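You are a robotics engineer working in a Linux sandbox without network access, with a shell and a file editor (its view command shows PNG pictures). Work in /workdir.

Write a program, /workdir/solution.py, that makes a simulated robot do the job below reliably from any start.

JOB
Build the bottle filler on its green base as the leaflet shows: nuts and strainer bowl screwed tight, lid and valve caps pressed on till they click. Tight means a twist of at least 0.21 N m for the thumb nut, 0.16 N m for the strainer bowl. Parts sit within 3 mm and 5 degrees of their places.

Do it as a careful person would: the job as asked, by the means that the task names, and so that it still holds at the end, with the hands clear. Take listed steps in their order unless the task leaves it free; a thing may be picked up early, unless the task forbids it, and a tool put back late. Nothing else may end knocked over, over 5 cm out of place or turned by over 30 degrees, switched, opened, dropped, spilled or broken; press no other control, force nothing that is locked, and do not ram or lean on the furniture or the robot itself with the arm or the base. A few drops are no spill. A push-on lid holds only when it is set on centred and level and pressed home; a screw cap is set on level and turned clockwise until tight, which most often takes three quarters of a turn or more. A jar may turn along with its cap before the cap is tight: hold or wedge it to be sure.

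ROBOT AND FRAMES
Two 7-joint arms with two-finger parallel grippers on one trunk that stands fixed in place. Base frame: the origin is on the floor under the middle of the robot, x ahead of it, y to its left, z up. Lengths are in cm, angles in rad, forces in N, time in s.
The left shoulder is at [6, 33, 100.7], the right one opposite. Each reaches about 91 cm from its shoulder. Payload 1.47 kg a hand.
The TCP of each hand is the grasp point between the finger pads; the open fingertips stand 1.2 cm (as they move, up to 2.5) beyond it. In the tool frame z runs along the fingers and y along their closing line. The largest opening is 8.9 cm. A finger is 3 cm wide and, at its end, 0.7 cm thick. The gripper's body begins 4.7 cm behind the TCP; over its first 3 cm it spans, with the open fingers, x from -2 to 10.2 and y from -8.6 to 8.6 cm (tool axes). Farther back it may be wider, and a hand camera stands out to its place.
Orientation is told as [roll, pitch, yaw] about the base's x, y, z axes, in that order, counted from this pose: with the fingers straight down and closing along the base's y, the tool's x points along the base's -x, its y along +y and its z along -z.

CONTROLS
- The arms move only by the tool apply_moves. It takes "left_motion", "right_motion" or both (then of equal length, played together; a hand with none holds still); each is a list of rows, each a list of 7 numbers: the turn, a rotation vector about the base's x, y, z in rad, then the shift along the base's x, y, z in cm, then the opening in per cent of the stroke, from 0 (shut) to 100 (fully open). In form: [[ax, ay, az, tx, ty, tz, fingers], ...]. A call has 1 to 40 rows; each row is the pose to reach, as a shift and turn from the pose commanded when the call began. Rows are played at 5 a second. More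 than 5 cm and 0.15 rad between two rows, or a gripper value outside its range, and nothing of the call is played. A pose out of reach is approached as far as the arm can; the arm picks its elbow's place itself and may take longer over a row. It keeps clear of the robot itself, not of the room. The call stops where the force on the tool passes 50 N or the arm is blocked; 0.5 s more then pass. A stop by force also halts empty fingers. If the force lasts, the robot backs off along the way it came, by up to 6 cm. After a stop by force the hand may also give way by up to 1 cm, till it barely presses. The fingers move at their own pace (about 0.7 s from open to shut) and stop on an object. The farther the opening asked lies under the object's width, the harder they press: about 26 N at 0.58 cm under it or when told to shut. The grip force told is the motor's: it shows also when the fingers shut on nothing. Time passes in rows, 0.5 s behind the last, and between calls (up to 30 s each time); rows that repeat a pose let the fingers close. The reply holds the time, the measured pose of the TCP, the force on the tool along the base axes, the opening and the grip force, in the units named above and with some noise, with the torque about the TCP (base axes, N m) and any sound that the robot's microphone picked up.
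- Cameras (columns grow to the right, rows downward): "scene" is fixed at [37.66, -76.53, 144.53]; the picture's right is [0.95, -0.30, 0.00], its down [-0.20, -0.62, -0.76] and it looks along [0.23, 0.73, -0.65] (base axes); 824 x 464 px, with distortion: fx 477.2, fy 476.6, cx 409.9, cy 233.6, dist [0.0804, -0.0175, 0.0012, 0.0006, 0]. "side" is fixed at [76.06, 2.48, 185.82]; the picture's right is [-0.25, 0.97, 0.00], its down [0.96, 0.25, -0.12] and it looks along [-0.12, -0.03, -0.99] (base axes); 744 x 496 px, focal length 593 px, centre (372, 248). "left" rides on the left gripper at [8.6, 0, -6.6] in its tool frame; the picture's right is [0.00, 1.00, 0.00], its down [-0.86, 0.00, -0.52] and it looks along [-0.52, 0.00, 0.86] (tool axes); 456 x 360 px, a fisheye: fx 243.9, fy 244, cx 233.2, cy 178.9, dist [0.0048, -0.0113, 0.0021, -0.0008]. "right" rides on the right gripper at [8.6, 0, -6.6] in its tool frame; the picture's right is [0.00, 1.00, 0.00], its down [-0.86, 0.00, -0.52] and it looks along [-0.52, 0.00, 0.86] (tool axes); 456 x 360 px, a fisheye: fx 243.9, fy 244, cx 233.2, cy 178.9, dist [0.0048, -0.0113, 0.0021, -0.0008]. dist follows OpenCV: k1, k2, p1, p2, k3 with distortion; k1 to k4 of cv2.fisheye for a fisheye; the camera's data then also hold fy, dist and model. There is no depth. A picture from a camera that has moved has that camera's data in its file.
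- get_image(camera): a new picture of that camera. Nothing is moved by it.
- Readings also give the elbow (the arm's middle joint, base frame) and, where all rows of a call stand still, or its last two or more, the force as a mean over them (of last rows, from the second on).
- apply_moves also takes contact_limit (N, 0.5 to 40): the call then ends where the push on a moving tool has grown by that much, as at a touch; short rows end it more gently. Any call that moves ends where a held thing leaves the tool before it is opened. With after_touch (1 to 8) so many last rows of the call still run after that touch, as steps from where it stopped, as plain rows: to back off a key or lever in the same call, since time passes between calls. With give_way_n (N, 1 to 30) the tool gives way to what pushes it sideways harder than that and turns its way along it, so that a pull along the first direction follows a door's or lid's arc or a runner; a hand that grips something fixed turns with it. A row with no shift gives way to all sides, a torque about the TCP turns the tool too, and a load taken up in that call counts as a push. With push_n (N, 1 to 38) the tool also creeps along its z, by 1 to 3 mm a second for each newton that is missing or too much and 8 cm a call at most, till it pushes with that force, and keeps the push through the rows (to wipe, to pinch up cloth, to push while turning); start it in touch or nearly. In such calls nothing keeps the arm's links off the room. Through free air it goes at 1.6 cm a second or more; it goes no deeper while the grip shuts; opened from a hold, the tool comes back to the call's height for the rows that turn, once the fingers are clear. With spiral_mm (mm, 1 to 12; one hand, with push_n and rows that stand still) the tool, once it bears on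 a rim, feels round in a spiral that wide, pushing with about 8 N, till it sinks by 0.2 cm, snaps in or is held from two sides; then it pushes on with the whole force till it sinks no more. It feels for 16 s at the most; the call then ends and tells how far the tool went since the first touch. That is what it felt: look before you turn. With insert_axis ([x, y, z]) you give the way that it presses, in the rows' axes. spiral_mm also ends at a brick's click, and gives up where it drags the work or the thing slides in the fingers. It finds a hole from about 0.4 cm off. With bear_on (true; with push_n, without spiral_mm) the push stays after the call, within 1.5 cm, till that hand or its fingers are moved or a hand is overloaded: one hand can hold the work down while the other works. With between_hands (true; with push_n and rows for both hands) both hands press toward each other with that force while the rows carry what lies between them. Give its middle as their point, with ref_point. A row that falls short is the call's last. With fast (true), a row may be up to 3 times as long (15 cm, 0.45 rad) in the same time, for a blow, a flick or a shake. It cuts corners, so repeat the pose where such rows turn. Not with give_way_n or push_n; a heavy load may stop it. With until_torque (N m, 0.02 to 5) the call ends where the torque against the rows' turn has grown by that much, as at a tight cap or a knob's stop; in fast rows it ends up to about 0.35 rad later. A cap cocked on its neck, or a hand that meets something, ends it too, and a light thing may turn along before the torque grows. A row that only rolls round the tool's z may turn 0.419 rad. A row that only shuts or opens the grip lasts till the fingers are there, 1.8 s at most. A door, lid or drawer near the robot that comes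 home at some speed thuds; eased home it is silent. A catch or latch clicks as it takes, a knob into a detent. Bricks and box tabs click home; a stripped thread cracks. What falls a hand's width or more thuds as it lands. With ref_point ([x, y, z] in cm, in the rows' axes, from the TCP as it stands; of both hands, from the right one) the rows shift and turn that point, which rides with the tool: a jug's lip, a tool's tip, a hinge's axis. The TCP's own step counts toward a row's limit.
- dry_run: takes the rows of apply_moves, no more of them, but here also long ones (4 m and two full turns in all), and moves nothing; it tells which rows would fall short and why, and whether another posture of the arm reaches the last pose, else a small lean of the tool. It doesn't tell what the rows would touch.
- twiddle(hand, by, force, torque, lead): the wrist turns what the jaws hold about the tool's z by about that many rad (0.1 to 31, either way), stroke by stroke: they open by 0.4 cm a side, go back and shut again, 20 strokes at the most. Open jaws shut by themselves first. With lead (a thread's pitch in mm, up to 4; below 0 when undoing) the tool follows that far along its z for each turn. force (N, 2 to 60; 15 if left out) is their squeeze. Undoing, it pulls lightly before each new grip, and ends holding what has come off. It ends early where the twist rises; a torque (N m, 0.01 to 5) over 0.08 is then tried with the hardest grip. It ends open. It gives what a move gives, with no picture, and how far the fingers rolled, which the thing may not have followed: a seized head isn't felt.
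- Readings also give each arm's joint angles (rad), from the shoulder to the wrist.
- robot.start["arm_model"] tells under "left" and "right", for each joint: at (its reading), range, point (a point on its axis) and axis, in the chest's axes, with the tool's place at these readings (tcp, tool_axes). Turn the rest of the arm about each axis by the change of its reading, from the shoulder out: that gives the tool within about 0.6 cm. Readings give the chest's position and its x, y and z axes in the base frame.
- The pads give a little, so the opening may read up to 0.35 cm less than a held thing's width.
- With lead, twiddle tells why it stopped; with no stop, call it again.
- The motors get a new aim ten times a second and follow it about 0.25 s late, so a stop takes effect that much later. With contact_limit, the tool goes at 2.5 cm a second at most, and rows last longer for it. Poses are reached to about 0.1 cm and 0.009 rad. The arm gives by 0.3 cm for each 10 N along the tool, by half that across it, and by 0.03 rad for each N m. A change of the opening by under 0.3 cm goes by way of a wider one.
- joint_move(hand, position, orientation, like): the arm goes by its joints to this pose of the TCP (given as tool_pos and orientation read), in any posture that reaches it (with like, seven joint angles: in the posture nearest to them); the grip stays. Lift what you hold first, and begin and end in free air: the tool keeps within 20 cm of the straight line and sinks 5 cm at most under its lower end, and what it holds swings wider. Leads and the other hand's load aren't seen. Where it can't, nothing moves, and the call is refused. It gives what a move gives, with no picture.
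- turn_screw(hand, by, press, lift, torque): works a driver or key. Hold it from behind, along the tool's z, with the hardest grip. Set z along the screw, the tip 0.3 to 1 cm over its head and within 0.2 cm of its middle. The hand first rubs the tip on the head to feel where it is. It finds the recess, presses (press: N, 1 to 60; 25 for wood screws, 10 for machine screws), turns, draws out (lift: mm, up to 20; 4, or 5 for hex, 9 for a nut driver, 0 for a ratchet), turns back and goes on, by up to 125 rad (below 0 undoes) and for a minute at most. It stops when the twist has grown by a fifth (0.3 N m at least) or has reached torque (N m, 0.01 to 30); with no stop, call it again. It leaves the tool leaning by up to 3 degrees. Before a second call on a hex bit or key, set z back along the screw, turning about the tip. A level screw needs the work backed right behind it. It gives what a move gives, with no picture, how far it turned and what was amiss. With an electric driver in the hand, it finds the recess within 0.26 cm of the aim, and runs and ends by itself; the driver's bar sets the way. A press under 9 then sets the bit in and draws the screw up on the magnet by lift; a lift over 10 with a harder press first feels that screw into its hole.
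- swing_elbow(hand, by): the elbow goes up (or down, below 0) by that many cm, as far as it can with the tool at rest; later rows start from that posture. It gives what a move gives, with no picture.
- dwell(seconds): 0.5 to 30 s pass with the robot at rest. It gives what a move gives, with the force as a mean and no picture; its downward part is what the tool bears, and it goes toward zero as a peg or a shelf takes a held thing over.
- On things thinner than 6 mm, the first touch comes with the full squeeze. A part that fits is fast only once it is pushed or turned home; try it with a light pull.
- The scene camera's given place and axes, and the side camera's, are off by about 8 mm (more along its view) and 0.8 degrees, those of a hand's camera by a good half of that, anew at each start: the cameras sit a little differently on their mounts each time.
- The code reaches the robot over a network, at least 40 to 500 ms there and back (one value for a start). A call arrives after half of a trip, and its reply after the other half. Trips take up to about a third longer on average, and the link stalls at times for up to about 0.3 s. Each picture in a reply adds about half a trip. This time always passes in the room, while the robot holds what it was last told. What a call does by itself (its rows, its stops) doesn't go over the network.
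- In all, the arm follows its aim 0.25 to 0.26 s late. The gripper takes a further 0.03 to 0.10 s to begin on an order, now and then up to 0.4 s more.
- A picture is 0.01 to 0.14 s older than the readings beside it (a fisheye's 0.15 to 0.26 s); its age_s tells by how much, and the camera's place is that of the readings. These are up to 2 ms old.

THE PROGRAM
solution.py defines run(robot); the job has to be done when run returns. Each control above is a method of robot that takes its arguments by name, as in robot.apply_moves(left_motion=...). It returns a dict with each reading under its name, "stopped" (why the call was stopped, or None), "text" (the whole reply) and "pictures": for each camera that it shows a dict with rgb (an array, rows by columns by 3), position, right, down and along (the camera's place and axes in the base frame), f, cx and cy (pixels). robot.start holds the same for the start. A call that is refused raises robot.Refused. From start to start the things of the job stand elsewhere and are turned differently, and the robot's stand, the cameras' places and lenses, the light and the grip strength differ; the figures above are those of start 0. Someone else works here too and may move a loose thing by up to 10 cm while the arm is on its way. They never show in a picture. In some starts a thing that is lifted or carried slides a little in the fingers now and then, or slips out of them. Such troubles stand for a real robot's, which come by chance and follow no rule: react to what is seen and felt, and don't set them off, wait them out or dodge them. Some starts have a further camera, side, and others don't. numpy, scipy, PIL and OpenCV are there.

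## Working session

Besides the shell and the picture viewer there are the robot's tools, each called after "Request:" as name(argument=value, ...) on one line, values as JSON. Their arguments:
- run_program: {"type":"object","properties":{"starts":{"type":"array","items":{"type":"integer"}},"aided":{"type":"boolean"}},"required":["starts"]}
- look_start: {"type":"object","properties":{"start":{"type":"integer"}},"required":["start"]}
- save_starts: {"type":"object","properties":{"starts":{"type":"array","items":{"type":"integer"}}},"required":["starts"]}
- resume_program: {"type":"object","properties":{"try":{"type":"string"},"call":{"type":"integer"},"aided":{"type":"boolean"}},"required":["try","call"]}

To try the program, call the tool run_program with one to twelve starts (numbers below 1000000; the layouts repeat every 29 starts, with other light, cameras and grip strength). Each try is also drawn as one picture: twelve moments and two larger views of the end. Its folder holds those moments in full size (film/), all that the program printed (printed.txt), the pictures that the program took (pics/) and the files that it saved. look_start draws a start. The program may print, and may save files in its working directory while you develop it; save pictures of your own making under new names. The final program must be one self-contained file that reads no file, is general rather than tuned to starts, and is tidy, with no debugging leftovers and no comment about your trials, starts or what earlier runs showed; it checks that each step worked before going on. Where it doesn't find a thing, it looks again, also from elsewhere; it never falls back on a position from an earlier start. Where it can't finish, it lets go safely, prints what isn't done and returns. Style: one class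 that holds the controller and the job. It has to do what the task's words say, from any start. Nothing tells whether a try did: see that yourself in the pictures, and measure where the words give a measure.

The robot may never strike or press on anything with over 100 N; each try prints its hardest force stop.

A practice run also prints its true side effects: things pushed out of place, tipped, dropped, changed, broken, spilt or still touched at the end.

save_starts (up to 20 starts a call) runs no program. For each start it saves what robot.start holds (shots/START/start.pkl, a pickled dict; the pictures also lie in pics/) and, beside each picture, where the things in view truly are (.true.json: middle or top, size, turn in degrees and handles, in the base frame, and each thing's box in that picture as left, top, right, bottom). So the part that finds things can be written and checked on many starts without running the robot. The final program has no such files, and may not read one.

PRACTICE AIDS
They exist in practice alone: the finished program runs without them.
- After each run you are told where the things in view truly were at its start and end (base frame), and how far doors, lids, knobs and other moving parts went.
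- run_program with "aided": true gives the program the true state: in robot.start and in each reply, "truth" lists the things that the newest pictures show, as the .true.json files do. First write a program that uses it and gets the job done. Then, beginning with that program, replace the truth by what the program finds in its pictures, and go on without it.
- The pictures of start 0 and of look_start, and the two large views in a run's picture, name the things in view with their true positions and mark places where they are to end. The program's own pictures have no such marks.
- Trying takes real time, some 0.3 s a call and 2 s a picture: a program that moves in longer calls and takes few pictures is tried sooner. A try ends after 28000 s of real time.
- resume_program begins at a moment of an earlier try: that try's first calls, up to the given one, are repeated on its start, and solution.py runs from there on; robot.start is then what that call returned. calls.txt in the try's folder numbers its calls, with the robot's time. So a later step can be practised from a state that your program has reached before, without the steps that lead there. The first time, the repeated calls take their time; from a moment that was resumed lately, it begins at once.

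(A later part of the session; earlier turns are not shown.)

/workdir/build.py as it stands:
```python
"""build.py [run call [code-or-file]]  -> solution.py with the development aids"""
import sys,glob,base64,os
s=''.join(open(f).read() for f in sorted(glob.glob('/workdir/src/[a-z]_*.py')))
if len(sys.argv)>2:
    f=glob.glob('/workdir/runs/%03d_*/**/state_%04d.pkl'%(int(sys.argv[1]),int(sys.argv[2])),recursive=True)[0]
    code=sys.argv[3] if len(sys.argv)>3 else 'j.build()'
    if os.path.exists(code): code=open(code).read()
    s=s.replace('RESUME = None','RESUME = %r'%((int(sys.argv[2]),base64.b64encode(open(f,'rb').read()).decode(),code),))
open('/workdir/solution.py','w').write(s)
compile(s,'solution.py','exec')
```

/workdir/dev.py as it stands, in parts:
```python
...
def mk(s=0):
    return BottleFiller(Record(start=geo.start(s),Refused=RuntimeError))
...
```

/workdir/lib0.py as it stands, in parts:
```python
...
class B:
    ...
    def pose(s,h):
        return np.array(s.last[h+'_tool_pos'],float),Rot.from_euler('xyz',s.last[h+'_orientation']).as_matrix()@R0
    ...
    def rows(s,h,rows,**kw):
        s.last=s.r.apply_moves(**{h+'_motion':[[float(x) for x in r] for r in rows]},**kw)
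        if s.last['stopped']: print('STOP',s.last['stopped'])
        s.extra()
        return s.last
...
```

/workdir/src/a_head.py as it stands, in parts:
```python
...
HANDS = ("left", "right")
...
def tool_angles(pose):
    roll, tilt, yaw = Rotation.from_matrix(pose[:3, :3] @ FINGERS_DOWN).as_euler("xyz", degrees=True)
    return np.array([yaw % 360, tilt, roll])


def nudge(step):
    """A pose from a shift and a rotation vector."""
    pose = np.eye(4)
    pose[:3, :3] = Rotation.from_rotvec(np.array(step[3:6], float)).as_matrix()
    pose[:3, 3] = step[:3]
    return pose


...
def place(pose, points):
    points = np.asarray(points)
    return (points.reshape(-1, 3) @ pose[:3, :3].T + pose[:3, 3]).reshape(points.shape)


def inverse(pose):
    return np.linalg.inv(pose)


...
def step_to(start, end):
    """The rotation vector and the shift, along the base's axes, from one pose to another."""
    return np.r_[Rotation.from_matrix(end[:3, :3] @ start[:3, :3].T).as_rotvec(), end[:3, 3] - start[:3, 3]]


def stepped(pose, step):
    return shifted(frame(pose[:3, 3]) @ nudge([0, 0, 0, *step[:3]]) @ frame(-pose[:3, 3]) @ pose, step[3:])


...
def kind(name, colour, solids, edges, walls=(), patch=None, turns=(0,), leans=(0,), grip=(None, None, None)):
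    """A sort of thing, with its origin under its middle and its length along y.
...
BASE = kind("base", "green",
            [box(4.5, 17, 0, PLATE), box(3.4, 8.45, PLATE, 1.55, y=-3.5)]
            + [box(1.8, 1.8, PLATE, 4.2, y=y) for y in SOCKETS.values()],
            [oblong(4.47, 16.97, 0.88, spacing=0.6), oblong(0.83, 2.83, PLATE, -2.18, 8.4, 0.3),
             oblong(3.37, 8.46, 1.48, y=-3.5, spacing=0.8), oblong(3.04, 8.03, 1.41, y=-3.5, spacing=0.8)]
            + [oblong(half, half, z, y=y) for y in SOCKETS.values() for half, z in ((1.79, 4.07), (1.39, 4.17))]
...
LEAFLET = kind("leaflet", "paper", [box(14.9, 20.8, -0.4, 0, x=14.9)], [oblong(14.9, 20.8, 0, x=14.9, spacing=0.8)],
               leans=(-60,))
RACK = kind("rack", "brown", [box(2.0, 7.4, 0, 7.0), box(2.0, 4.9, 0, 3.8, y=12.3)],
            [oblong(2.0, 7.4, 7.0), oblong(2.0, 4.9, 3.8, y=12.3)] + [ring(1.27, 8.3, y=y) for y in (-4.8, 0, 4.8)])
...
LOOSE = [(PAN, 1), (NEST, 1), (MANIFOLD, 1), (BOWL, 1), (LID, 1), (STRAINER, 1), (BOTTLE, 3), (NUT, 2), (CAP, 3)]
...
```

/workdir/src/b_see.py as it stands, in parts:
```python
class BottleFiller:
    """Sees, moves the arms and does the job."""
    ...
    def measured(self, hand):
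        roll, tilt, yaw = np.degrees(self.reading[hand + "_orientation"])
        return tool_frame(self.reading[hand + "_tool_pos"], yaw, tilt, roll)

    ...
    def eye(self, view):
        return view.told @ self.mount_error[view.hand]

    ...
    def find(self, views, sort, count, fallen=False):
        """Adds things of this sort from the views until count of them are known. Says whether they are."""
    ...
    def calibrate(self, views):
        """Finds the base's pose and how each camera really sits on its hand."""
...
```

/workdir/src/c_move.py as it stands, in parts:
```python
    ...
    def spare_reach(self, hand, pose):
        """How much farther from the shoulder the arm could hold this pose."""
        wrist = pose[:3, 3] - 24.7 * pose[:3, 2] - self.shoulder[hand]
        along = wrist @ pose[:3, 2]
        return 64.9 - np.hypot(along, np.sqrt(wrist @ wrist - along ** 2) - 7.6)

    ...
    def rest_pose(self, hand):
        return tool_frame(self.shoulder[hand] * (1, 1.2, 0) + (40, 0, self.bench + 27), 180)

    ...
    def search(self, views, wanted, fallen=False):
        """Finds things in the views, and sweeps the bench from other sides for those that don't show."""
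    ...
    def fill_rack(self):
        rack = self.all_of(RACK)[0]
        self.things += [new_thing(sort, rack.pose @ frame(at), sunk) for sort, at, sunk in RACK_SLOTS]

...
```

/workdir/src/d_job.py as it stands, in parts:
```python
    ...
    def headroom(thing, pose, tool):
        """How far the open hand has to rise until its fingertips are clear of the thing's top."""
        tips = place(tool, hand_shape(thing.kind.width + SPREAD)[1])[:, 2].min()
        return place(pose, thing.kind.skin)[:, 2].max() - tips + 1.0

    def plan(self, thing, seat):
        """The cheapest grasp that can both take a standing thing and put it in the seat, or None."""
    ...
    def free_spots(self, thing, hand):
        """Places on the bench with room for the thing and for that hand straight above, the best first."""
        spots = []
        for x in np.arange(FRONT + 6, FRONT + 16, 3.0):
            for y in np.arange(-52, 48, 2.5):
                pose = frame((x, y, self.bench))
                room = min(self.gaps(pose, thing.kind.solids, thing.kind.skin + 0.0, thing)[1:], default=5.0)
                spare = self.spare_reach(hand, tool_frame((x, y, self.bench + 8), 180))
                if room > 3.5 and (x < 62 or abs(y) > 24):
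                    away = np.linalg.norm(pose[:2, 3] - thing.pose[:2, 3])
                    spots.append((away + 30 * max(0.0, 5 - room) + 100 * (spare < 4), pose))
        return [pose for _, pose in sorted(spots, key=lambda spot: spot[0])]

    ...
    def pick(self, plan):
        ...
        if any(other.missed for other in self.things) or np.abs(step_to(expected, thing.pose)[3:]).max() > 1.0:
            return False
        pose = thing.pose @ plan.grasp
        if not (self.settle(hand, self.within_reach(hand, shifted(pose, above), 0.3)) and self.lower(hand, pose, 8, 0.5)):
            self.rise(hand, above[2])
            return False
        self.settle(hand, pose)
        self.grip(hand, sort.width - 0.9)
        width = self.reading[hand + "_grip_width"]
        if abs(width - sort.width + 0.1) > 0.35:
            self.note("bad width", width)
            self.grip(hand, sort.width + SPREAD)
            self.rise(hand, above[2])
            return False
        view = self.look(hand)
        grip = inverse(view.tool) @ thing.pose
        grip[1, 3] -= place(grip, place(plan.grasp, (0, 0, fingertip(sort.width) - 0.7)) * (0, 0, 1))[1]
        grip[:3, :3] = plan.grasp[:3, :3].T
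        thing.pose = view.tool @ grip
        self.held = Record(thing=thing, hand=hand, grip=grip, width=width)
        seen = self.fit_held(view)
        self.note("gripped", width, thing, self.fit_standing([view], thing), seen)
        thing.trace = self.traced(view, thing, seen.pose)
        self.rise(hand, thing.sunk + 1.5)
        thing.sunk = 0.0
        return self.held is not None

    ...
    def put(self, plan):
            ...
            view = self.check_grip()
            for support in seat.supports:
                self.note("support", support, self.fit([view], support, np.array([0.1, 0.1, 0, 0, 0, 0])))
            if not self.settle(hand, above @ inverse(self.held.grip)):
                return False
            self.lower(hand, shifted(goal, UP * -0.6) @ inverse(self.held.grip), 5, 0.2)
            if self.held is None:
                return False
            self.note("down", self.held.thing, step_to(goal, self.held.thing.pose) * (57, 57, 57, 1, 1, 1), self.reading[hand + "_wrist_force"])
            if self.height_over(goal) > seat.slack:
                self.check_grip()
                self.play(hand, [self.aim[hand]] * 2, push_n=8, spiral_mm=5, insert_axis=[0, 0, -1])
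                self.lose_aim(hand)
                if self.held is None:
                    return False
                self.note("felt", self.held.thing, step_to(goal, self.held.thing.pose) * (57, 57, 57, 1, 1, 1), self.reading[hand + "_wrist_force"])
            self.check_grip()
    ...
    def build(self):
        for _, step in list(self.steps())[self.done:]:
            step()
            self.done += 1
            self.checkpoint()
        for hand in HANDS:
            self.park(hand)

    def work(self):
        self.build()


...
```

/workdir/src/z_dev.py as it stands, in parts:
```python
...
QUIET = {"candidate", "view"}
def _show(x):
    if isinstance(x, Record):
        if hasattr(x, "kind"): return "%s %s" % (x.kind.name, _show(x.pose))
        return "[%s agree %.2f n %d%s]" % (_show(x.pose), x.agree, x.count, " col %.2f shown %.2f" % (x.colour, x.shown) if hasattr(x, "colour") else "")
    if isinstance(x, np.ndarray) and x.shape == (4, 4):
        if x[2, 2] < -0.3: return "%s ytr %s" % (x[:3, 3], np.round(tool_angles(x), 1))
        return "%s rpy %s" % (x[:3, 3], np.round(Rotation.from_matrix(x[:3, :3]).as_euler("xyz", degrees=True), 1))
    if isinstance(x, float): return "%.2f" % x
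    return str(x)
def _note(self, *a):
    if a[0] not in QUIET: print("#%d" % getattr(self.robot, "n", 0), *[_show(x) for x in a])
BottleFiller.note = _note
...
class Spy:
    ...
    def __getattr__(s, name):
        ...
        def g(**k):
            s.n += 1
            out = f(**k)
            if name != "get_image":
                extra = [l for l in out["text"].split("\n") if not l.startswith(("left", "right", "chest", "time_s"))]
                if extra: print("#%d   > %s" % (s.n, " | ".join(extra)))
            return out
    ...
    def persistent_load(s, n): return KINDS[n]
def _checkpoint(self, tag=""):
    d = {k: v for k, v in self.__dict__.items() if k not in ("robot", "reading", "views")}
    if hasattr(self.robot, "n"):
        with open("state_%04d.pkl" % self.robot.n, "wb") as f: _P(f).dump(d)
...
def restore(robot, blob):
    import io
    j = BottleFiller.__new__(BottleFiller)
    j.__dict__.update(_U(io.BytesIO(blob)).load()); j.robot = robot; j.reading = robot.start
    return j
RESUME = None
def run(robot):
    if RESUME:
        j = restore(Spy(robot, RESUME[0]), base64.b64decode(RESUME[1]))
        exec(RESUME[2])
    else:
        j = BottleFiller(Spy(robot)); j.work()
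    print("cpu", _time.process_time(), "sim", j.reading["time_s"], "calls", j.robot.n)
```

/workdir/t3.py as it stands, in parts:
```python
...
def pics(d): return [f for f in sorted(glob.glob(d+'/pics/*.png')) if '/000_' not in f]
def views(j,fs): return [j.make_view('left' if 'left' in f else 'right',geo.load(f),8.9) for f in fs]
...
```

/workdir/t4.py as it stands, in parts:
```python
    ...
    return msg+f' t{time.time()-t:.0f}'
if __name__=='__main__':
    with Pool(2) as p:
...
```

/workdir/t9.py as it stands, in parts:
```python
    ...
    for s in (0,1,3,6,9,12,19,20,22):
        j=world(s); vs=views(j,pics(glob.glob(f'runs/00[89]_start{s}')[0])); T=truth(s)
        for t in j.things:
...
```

```bash
cd /workdir; python3 - <<'E'
p='src/d_job.py'; s=open(p).read()
a=s.index("        grip = inverse(view.tool) @ thing.pose\n        grip[1, 3]"); b=s.index("        thing.pose = view.tool @ grip")
s=s[:a]+"""        _, turn, _, x, _, z = step_to(np.eye(4), inverse(view.tool) @ pose)
        grip = nudge([x, 0, z, 0, turn, 0]) @ inverse(plan.grasp)
"""+s[b:]
s=s.replace("thing.kind.skin + 0.0","thing.kind.skin")
open(p,'w').write(s)
p='src/z_dev.py'; s=open(p).read()
s=s.replace('''        if hasattr(x, "kind"): return "%s %s" % (x.kind.name, _show(x.pose))''','''        if hasattr(x, "kind"): return "%s %s%s" % (x.kind.name, _show(x.pose), _true(x))''')
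s=s.replace('''def _note(self''','''TRUTH = {"now": [], "all": {}}
NAMES = {'sample bottle': 'bottle', 'filler column': 'column', 'filling spout': 'spout'}
def _true(x):
    c = place(x.pose, (0, 0, x.kind.height / 2))
    ts = [t for t in TRUTH["now"] if NAMES.get(t["name"], t["name"]) == x.kind.name]
    if not ts: return ""
    t = min(ts, key=lambda t: np.linalg.norm(c - t["centre"]))
    d = t["centre"] - c
    return " {T%s y%.0f t%s}" % (d, t["yaw"] + 90, t.get("tilt")) if np.linalg.norm(d) < 12 else ""
def _note(self''')
s=s.replace('''            if name != "get_image":''','''            if name == "get_image" and out.get("truth") is not None:
                t = out["truth"]; TRUTH["now"] = t["things"] if isinstance(t, dict) else t
                with open("truth.pkl", "ab") as f: pickle.dump((s.n, TRUTH["now"]), f)
            if name != "get_image":''')
s=s.replace('''def _checkpoint(self, tag=""):
    d = {k: v for k, v in self.__dict__.items() if k not in ("robot", "reading", "views")}''','''def _checkpoint(self, **extra):
    d = {k: v for k, v in self.__dict__.items() if k not in ("robot", "reading", "views")}
    d["dev"] = extra''')
s=s.replace('''print("#%d" % getattr(self.robot, "n", 0),''','''print("#%d" % getattr(self.robot, "n", 0), "%.0fs" % (self.reading or {}).get("time_s", 0),''')
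s=s.replace('''        exec(RESUME[2])
    else:
        j = BottleFiller(Spy(robot)); j.work()
''','''        code = RESUME[2]
    else:
        j = BottleFiller(Spy(robot)); code = "j.work()"
    try:
        exec(code, {**globals(), "j": j})
    except Exception:
        import traceback; print(traceback.format_exc()); j.checkpoint()
''')
s=s.replace('''def _note(self, *a):
    if a[0] not in QUIET: print(''','''def print(*a):
    import builtins
    with open("log.txt", "a") as f: builtins.print(*a, file=f)
    if str(a[0]).startswith(("The", "Trace", "cpu", "Not", "Done")): builtins.print(*a)
if "geo" in globals(): del print
def _note(self, *a):
    if a[0] not in QUIET: print(''')
open(p,'w').write(s)
E
cat > mock.py <<'E'
"""kinematic dry run of the planner on the worlds of the survey runs"""
from t4 import *
import os
def world(s):
    f='/tmp/world%d.pkl'%s
    if os.path.exists(f): j=restore(Record(start=None,Refused=RuntimeError),open(f,'rb').read()); return j
    d=glob.glob(f'runs/00[89]_start{s}')[0]; j=mk(s); vs=views(j,pics(d))
    j.find(vs[:7],BASE,1); j.base=j.things[0]; j.calibrate(vs[7:15]); ov=vs[:7]
    j.search(ov,[(LEAFLET,1),(RACK,1)]); j.fill_rack(); j.search(ov,LOOSE)
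    _P(open(f,'wb')).dump({k:v for k,v in j.__dict__.items() if k not in('robot','reading')})
    return world(s)
import dev
_P=dev._P
class Fake:
    Refused=RuntimeError
    def __init__(s,j): s.j=j; s.pose={h:j.rest_pose(h) for h in HANDS}; s.t=0; s.open={h:8.9 for h in HANDS}; s.minspare=9
    def reply(s):
        r={'stopped':None,'text':'twist click','time_s':s.t}
        for h in HANDS:
            y,t,ro=np.radians(tool_angles(s.pose[h])); r[h+'_orientation']=[ro,t,y]; r[h+'_tool_pos']=s.pose[h][:3,3]
            r[h+'_grip_width']=s.open[h]; r[h+'_wrist_force']=r[h+'_torque']=[0,0,0]
        return r
    def apply_moves(s,left_motion=None,right_motion=None,**o):
        h='left' if left_motion else 'right'; rows=np.array(left_motion or right_motion)
        d=np.diff(np.vstack([np.zeros(7),rows]),axis=0)
        assert np.linalg.norm(d[:,3:6],axis=1).max()<=5
        ps=[s.pose[h]]+[stepped(s.pose[h],r[:6]) for r in rows]
        assert max(np.linalg.norm(step_to(a,b)[:3]) for a,b in zip(ps,ps[1:]))<=.15
        sp=min(s.j.spare_reach(h,p) for p in ps)
        if sp<0.2: print('  SPARE',sp)
        s.pose[h]=ps[-1]; s.t+=.2*len(rows)+.8
        o=rows[-1,6]*.089
        s.open[h]=o+.9 if s.j.held or abs(o-s.open[h]+2.4)<.05 or (abs(o+.9-s.open[h])<.05) else o
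        return s.reply()
    def twiddle(s,**k): return s.reply()
class Mock(BottleFiller):
    def look(s,h): return Record(tool=s.measured(h))
    def take_stock(s,v): pass
    def is_there(s,v,t): return True
    def fit(s,v,t,doubt,axes=None,start=None): return Record(pose=t.pose,agree=1,count=1)
    def traced(s,*a): return None
    def press_home(s,p): pass
    def note(s,*a):
        if a[0]=='plan': print('%4.0f'%s.robot.t,a[1],a[2].kind.name,a[2].pose[:2,3],'take',tool_angles(a[2].pose@a[3])[:2],'turn %.0f cost %.1f'%a[4:6],end=' ')
        if a[0]=='placed': print('->',a[2][:3,3],'cpu %.1f'%(time.process_time()-s.t0),s.info); s.t0=time.process_time(); s.info=''
    def route(s,h,g):
        p=super().route(h,g)
        if p is None: print('NO ROUTE',h,s.aim[h][:3,3],g[:3,3],bool(s.held))
        elif s.held:
            P=np.array([(q@s.held.grip)[:3,3] for q in p]); s.info='len %.0f maxz %.0f minx %.0f'%(np.linalg.norm(np.diff(P,axis=0),axis=1).sum(),P[:,2].max()-74,P[:,0].min())
        return p
def go(s):
    import contextlib
    b=io.StringIO()
    with contextlib.redirect_stdout(b):
        j=world(s); j.__class__=Mock; j.robot=Fake(j); j.reading=j.robot.reply(); j.aim=dict(j.robot.pose); j.done=1; j.t0=time.process_time(); j.info=''
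        print('START',s)
        try: j.build()
        except Exception:
            import traceback; print(traceback.format_exc())
    return b.getvalue()
if __name__=='__main__':
    with Pool(2) as p:
        for m in p.imap(go,[int(a) for a in sys.argv[1:]]): print(m)
E
export OMP_NUM_THREADS=1 OPENBLAS_NUM_THREADS=1; time python3 mock.py 0 1
```

```text
#0 0s calibration [69.42  1.07 73.95  0.47 -0.18  0.36  0.59  0.   -0.01  0.    0.19 -0.44  0.14 -0.   -0.   -0.  ] 0.34
START 0
   0 left drip pan [57.87 31.94] take [90.87 15.  ] turn 0 cost 11.2 -> [69.45 -2.43 74.95] cpu 0.8 len 52 maxz 7 minx 58
  28 left bottle nest [65.55 28.07] take [271.06  15.  ] turn 180 cost 7.6 -> [69.45 -2.43 75.35] cpu 0.7 len 42 maxz 7 minx 60
  63 left bottle [72.62 30.65] take [170.  15.] turn -30 cost 6.2 -> [69.49 -7.93 75.75] cpu 3.5 len 47 maxz 7 minx 67
  94 left bottle [75.   40.55] take [120.  10.] turn 0 cost 5.5 -> [69.45 -2.43 75.75] cpu 1.9 len 51 maxz 7 minx 69
 125 left bottle [74.31 22.84] take [150.   5.] turn -30 cost 5.0 -> [69.4   3.07 75.75] cpu 1.5 len 23 maxz 7 minx 69
 153 left thumb nut [78.09  5.54] take [160.  15.] turn 0 cost 10.5 -> [65.5  25.5  73.95] cpu 2.0 len 30 maxz 7 minx 66
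 178 right thumb nut [80.84 -1.45] take [210.  25.] turn -10 cost 12.3 -> [ 65.5  -49.5   73.95] cpu 2.9 len 79 maxz 16 minx 66
 211 right column [ 73.34 -27.51] take [268.78  35.  ] turn -90 cost 8.6 -> [69.31 14.57 74.95] cpu 1.2 len 56 maxz 11 minx 63
 246 right column [ 73.45 -22.31] take [178.78   5.  ] turn 0 cost 3.3 -> [ 69.53 -12.43  74.95] cpu 0.3 len 11 maxz 8 minx 70
 276 left manifold [56.37  1.11] take [92.99 20.  ] turn 0 cost 7.4 -> [69.42  1.07 87.95] cpu 0.7 len 24 maxz 19 minx 57
 311 left thumb nut [65.5 25.5] take [180.   0.] turn 0 cost 8.0 -> [69.31 14.57 90.5 ] cpu 1.4 len 28 maxz 19 minx 66
 340 right thumb nut [ 65.5 -49.5] take [180.   0.] turn 0 cost 8.1 -> [ 69.53 -12.43  90.5 ] cpu 1.5 len 43 maxz 22 minx 66
 370 right strainer bowl [ 54.66 -20.15] take [180.   0.] turn -30 cost 4.3 -> [ 56.5  -12.    73.95] cpu 1.6 len 9 maxz 4 minx 55
 393 left strainer bowl [ 56.5 -12. ] take [130.   0.] turn 0 cost 8.2 -> [69.36  8.67 90.5 ] cpu 1.4 len 36 maxz 19 minx 57
 424 right strainer [ 56.3  -32.51] take [200.  25.] turn 0 cost 7.9 -> [69.36  8.67 93.5 ] cpu 3.4 len 53 maxz 28 minx 57
 457 right lid [ 57.54 -40.86] take [190.  25.] turn 10 cost 7.7 -> [69.36  8.67 95.4 ] cpu 3.3 len 68 maxz 25 minx 58
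 488 right spout [ 73.24 -32.51] take [258.78  25.  ] turn 0 cost 11.2 -> [69.4   3.07 84.5 ] cpu 6.3 len 43 maxz 20 minx 69
 522 right spout [ 73.13 -37.31] take [248.78  15.  ] turn -10 cost 7.9 -> [69.45 -2.43 84.5 ] cpu 4.3 len 42 maxz 20 minx 69
 556 right spout [ 73.03 -42.11] take [208.78  10.  ] turn 40 cost 7.7 -> [69.49 -7.93 84.5 ] cpu 2.0 len 42 maxz 20 minx 69
 590 right valve cap [ 64.68 -40.67] take [200.  20.] turn 60 cost 9.9 -> [69.4   3.07 91.9 ] cpu 8.1 len 59 maxz 22 minx 65
 620 right valve cap [ 62.72 -25.98] take [200.  10.] turn 40 cost 6.8 -> [69.45 -2.43 91.9 ] cpu 5.9 len 39 maxz 22 minx 63
 647 right valve cap [ 64.43 -33.42] take [200.  10.] turn 50 cost 6.6 -> [69.49 -7.93 91.9 ] cpu 3.8 len 41 maxz 22 minx 64

#0 0s calibration [69.47  0.98 74.   -0.48 -0.47 -0.31 -0.64 -0.    0.01  0.   -0.03 -0.1   0.67 -0.01 -0.01  0.01] 0.31
START 1
   0 left drip pan [57.78 27.46] take [83.56 15.  ] turn 0 cost 7.4 -> [69.44 -2.52 75.  ] cpu 0.4 len 40 maxz 8 minx 60
  26 left bottle nest [67.84 27.59] take [88.62 15.  ] turn 0 cost 7.3 -> [69.44 -2.52 75.4 ] cpu 0.5 len 38 maxz 8 minx 68
  53 left bottle [78.47 24.34] take [150.  15.] turn -10 cost 6.2 -> [69.39 -8.02 75.8 ] cpu 2.8 len 36 maxz 8 minx 69
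  82 left bottle [75.91 40.22] take [120.  10.] turn 0 cost 5.5 -> [69.44 -2.52 75.8 ] cpu 2.1 len 51 maxz 8 minx 69
 113 left bottle [75.11 31.95] take [150.   5.] turn -30 cost 5.0 -> [69.48  2.98 75.8 ] cpu 1.5 len 32 maxz 8 minx 69
 142 left thumb nut [79.91 10.54] take [180.  20.] turn 0 cost 9.5 -> [65.5 25.5 74. ] cpu 1.7 len 24 maxz 4 minx 66
 167 right thumb nut [78.93 -0.53] take [220.  20.] turn 0 cost 13.7 -> [ 65.5 -49.5  74. ] cpu 3.2 len 83 maxz 19 minx 66
 201 right column [ 72.95 -27.69] take [269.29  35.  ] turn -90 cost 8.7 -> [69.58 14.48 75.  ] cpu 1.6 len 56 maxz 11 minx 64
 235 right column [ 73.02 -22.49] take [179.29   0.  ] turn 0 cost 4.0 -> [ 69.35 -12.52  75.  ] cpu 0.2 len 11 maxz 8 minx 69
 265 left manifold [55.73  2.39] take [94.92 20.  ] turn 0 cost 7.5 -> [69.47  0.98 88.  ] cpu 0.6 len 25 maxz 20 minx 57
 300 left thumb nut [65.5 25.5] take [180.   0.] turn 0 cost 8.0 -> [69.58 14.48 90.55] cpu 1.2 len 28 maxz 20 minx 66
 329 right thumb nut [ 65.5 -49.5] take [180.   0.] turn 0 cost 8.1 -> [ 69.35 -12.52  90.55] cpu 1.4 len 43 maxz 23 minx 66
 360 right strainer bowl [ 56.47 -20.7 ] take [180.   0.] turn -30 cost 4.4 -> [ 56.5 -12.   74. ] cpu 1.7 len 9 maxz 4 minx 56
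 382 left strainer bowl [ 56.5 -12. ] take [230.   0.] turn 0 cost 8.7 -> [69.53  8.58 90.55] cpu 1.0 len 36 maxz 20 minx 56
 414 right strainer [ 57.01 -30.13] take [200.  25.] turn 0 cost 7.9 -> [69.53  8.58 93.55] cpu 3.1 len 58 maxz 26 minx 57
 448 right lid [ 55.94 -44.9 ] take [190.  25.] turn 10 cost 7.7 -> [69.53  8.58 95.45] cpu 2.6 len 67 maxz 32 minx 57
 479 right spout [ 72.89 -32.69] take [259.29  25.  ] turn 0 cost 11.1 -> [69.48  2.98 84.55] cpu 6.0 len 43 maxz 21 minx 69
 513 right spout [ 72.83 -37.49] take [249.29  15.  ] turn -10 cost 7.9 -> [69.44 -2.52 84.55] cpu 4.1 len 42 maxz 21 minx 69
 547 right spout [ 72.77 -42.29] take [199.29  10.  ] turn 50 cost 7.7 -> [69.39 -8.02 84.55] cpu 2.1 len 42 maxz 21 minx 69
 581 right valve cap [ 60.9  -36.84] take [200.  20.] turn 60 cost 9.8 -> [69.48  2.98 91.95] cpu 8.7 len 55 maxz 23 minx 61
 610 right valve cap [ 65.99 -24.81] take [200.  10.] turn 40 cost 6.7 -> [69.44 -2.52 91.95] cpu 6.6 len 37 maxz 23 minx 66
 637 right valve cap [ 64.78 -31.94] take [200.  10.] turn 60 cost 6.6 -> [69.39 -8.02 91.95] cpu 4.0 len 39 maxz 23 minx 65

real	1m13.900s
user	2m22.816s
sys	0m2.125s
```

```bash
cd /workdir; export OMP_NUM_THREADS=1 OPENBLAS_NUM_THREADS=1; python3 build.py; time python3 mock.py 3 19 12 22 | grep -v "^ *[0-9]* \(left\|right\) \(bottle\|spout\|drip\)"
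```

```text
#0 0s calibration [69.47  0.96 73.99 -0.26  0.42  0.04  1.14 -0.    0.01  0.01  0.2  -0.29  0.59  0.   -0.01  0.01] 0.26
START 3
 146 left thumb nut [78.5  13.39] take [180.  15.] turn 0 cost 9.1 -> [65.5  25.5  73.99] cpu 2.1 len 22 maxz 4 minx 66
 171 right thumb nut [84.98  0.93] take [200.  40.] turn -10 cost 16.9 -> [ 65.5  -49.5   73.99] cpu 2.5 len 84 maxz 19 minx 66
 205 right column [ 72.99 -27.69] take [269.49  35.  ] turn -90 cost 8.7 -> [69.53 14.46 74.99] cpu 1.4 len 56 maxz 11 minx 64
 239 right column [ 73.04 -22.49] take [179.49   0.  ] turn 0 cost 4.1 -> [ 69.41 -12.54  74.99] cpu 0.3 len 11 maxz 8 minx 69
 269 left manifold [55.88 -1.17] take [95.19 20.  ] turn 0 cost 7.5 -> [69.47  0.96 87.99] cpu 0.7 len 25 maxz 19 minx 57
 304 left thumb nut [65.5 25.5] take [180.   0.] turn 0 cost 8.0 -> [69.53 14.46 90.54] cpu 1.4 len 28 maxz 19 minx 66
 333 right thumb nut [ 65.5 -49.5] take [180.   0.] turn 0 cost 8.1 -> [ 69.41 -12.54  90.54] cpu 1.4 len 43 maxz 22 minx 66
 363 right strainer bowl [ 54.26 -24.61] take [180.   0.] turn -30 cost 4.4 -> [ 56.5  -12.    73.99] cpu 1.2 len 13 maxz 4 minx 54
 386 left strainer bowl [ 56.5 -12. ] take [230.   0.] turn 0 cost 8.7 -> [69.5   8.56 90.54] cpu 1.3 len 36 maxz 19 minx 56
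 418 right strainer [ 59.32 -31.64] take [200.  25.] turn 0 cost 7.9 -> [69.5   8.56 93.54] cpu 3.2 len 59 maxz 25 minx 59
 452 right lid [ 57.43 -44.17] take [190.  25.] turn 10 cost 7.7 -> [69.5   8.56 95.44] cpu 2.4 len 72 maxz 25 minx 57
 586 right valve cap [ 66.09 -23.17] take [190.  20.] turn 70 cost 9.8 -> [69.48  2.96 91.94] cpu 8.1 len 46 maxz 22 minx 67
 615 right valve cap [ 66.9  -33.61] take [190.  10.] turn 50 cost 6.8 -> [69.45 -2.54 91.94] cpu 5.6 len 54 maxz 22 minx 61
 644 right valve cap [ 78.58 -17.69] take [220.  10.] turn 40 cost 7.0 -> [69.43 -8.04 91.94] cpu 7.4 len 39 maxz 22 minx 69

#0 0s calibration [69.45  0.98 74.04 -0.02 -0.32  0.02 -0.31 -0.01 -0.    0.01  0.85 -0.15  0.03 -0.    0.01 -0.  ] 0.27
START 19
 143 left thumb nut [76.91 18.19] take [190.  10.] turn 0 cost 8.3 -> [65.5  25.5  74.04] cpu 2.0 len 17 maxz 4 minx 66
 168 left thumb nut [80.83 10.45] take [170.  20.] turn 0 cost 9.7 -> [65.5  33.   74.04] cpu 4.1 len 30 maxz 4 minx 66
 193 right column [ 72.94 -27.65] take [270.08  35.  ] turn -90 cost 8.7 -> [69.45 14.48 75.04] cpu 1.2 len 53 maxz 8 minx 63
 232 right column [ 72.93 -22.45] take [180.08   0.  ] turn 0 cost 4.0 -> [ 69.44 -12.52  75.04] cpu 0.3 len 11 maxz 8 minx 69
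 262 left manifold [55.7   4.29] take [91.02 20.  ] turn 0 cost 7.5 -> [69.45  0.98 88.04] cpu 0.7 len 25 maxz 20 minx 57
 297 left thumb nut [65.5 25.5] take [180.   0.] turn 0 cost 8.0 -> [69.45 14.48 90.59] cpu 1.5 len 28 maxz 20 minx 66
 326 left thumb nut [65.5 33. ] take [210.   5.] turn 10 cost 8.3 -> [56.5  10.5  74.04] cpu 2.5 len 27 maxz 4 minx 56
 351 right thumb nut [56.5 10.5] take [260.   0.] turn 10 cost 8.1 -> [ 69.44 -12.52  90.59] cpu 1.0 len 38 maxz 20 minx 56
 382 left strainer bowl [ 54.73 -17.18] take [230.   0.] turn 0 cost 8.9 -> [69.45  8.58 90.59] cpu 1.0 len 41 maxz 20 minx 55
 415 right strainer [ 56.65 -29.89] take [200.  25.] turn 0 cost 7.9 -> [69.45  8.58 93.59] cpu 2.5 len 50 maxz 29 minx 57
 447 right lid [ 65.19 -46.78] take [190.  25.] turn 10 cost 7.7 -> [69.45  8.58 95.49] cpu 3.4 len 73 maxz 26 minx 65
 581 right valve cap [ 63.29 -28.82] take [210.  20.] turn 50 cost 9.9 -> [69.45  2.98 91.99] cpu 7.6 len 47 maxz 23 minx 63
 609 right valve cap [ 66.04 -22.01] take [200.  10.] turn 40 cost 6.8 -> [69.45 -2.52 91.99] cpu 5.4 len 41 maxz 23 minx 66
 636 right valve cap [ 78.37 -36.53] take [180.   5.] turn 70 cost 8.3 -> [69.44 -8.02 91.99] cpu 6.5 len 44 maxz 23 minx 69

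#0 0s calibration [69.48  1.04 73.98 -0.23  0.2   0.17  0.06 -0.   -0.    0.01 -0.21  0.19 -0.34 -0.01 -0.01  0.01] 0.28
START 12
 143 left thumb nut [87.23  7.29] take [180.  40.] turn 0 cost 19.9 -> [65.5  25.5  73.98] cpu 1.2 len 35 maxz 7 minx 65
 170 right thumb nut [78.79  4.64] take [210.  25.] turn -10 cost 19.6 -> [ 59.5  -47.    73.98] cpu 2.1 len 76 maxz 13 minx 60
 203 right column [ 73.01 -27.66] take [269.5  35. ] turn -90 cost 8.7 -> [69.53 14.54 74.98] cpu 1.4 len 56 maxz 11 minx 64
 238 right column [ 73.06 -22.46] take [179.5   5. ] turn 0 cost 3.3 -> [ 69.42 -12.46  74.98] cpu 0.3 len 11 maxz 8 minx 69
 268 left manifold [57.21  4.92] take [84.92 20.  ] turn 0 cost 7.5 -> [69.48  1.04 87.98] cpu 0.8 len 24 maxz 19 minx 58
 303 left thumb nut [65.5 25.5] take [180.   0.] turn 0 cost 8.0 -> [69.53 14.54 90.53] cpu 1.2 len 28 maxz 19 minx 66
 332 right thumb nut [ 59.5 -47. ] take [180.   0.] turn 0 cost 8.1 -> [ 69.42 -12.46  90.53] cpu 1.3 len 42 maxz 22 minx 60
 362 right strainer bowl [ 59.58 -18.68] take [140.   0.] turn 0 cost 4.5 -> [ 56.5  -12.    73.98] cpu 2.3 len 8 maxz 4 minx 56
 385 left strainer bowl [ 56.5 -12. ] take [230.   0.] turn 0 cost 8.6 -> [69.51  8.64 90.53] cpu 1.1 len 36 maxz 19 minx 56
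 416 left strainer [ 57.68 -26.63] take [130.  20.] turn 30 cost 7.8 -> [69.51  8.64 93.53] cpu 3.7 len 55 maxz 25 minx 58
 449 right lid [ 57.68 -37.24] take [190.  25.] turn 10 cost 7.7 -> [69.51  8.64 95.43] cpu 3.1 len 65 maxz 25 minx 58
 584 right valve cap [ 65.23 -41.32] take [200.  20.] turn 60 cost 9.9 -> [69.49  3.04 91.93] cpu 8.4 len 59 maxz 22 minx 65
 613 right valve cap [ 66.1  -23.23] take [200.  10.] turn 40 cost 6.8 -> [69.46 -2.46 91.93] cpu 5.8 len 41 maxz 22 minx 67
 641 right valve cap [ 65.69 -31.14] take [200.  10.] turn 60 cost 6.6 -> [69.44 -7.96 91.93] cpu 3.3 len 39 maxz 22 minx 66

#0 0s calibration [69.41  1.   74.    0.21  0.09  0.01  0.94 -0.01  0.   -0.   -0.1   0.06  1.51 -0.01 -0.   -0.  ] 0.34
START 22
 152 left thumb nut [77.69 17.76] take [180.  10.] turn 0 cost 8.3 -> [65.5 25.5 74. ] cpu 2.3 len 17 maxz 4 minx 66
 177 left thumb nut [77.67  9.02] take [180.  15.] turn 0 cost 8.8 -> [56.5 25.5 74. ] cpu 4.0 len 34 maxz 7 minx 56
 201 right column [ 73.24 -27.52] take [268.66  35.  ] turn -90 cost 8.6 -> [69.36 14.5  75.  ] cpu 1.4 len 56 maxz 11 minx 63
 240 right column [ 73.36 -22.32] take [178.66   5.  ] turn 0 cost 3.3 -> [ 69.46 -12.5   75.  ] cpu 0.4 len 11 maxz 8 minx 69
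 270 left manifold [58.34  2.79] take [91.01 20.  ] turn 0 cost 7.4 -> [69.41  1.   88.  ] cpu 1.1 len 22 maxz 20 minx 59
 305 left thumb nut [56.5 25.5] take [180.   0.] turn 0 cost 8.0 -> [69.36 14.5  90.55] cpu 2.1 len 30 maxz 20 minx 57
 333 left thumb nut [65.5 25.5] take [210.   5.] turn 10 cost 8.3 -> [56.5 10.5 74. ] cpu 3.6 len 23 maxz 4 minx 56
 358 right thumb nut [56.5 10.5] take [100.   0.] turn -10 cost 8.1 -> [ 69.46 -12.5   90.55] cpu 1.3 len 38 maxz 20 minx 56
 389 right strainer bowl [ 56.52 -21.49] take [180.   0.] turn -30 cost 4.4 -> [ 56.5 -12.   74. ] cpu 1.7 len 10 maxz 4 minx 56
 414 left strainer bowl [ 56.5 -12. ] take [130.   0.] turn 0 cost 8.4 -> [69.38  8.6  90.55] cpu 1.5 len 36 maxz 20 minx 56
 445 right strainer [ 59.26 -31.08] take [200.  25.] turn 0 cost 7.9 -> [69.38  8.6  93.55] cpu 3.9 len 59 maxz 26 minx 59
 480 right lid [ 62.41 -46.44] take [190.  25.] turn 10 cost 7.7 -> [69.38  8.6  95.45] cpu 3.7 len 73 maxz 26 minx 62
 613 right valve cap [ 60.52 -37.97] take [200.  20.] turn 60 cost 9.9 -> [69.4   3.   91.95] cpu 8.0 len 57 maxz 23 minx 61
 642 right valve cap [ 65.26 -24.33] take [200.  10.] turn 40 cost 6.8 -> [69.42 -2.5  91.95] cpu 5.1 len 37 maxz 23 minx 65
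 669 right valve cap [ 65.79 -31.52] take [200.  10.] turn 60 cost 6.6 -> [69.44 -8.   91.95] cpu 3.2 len 39 maxz 23 minx 66

real	2m36.179s
user	4m59.660s
sys	0m2.008s
```

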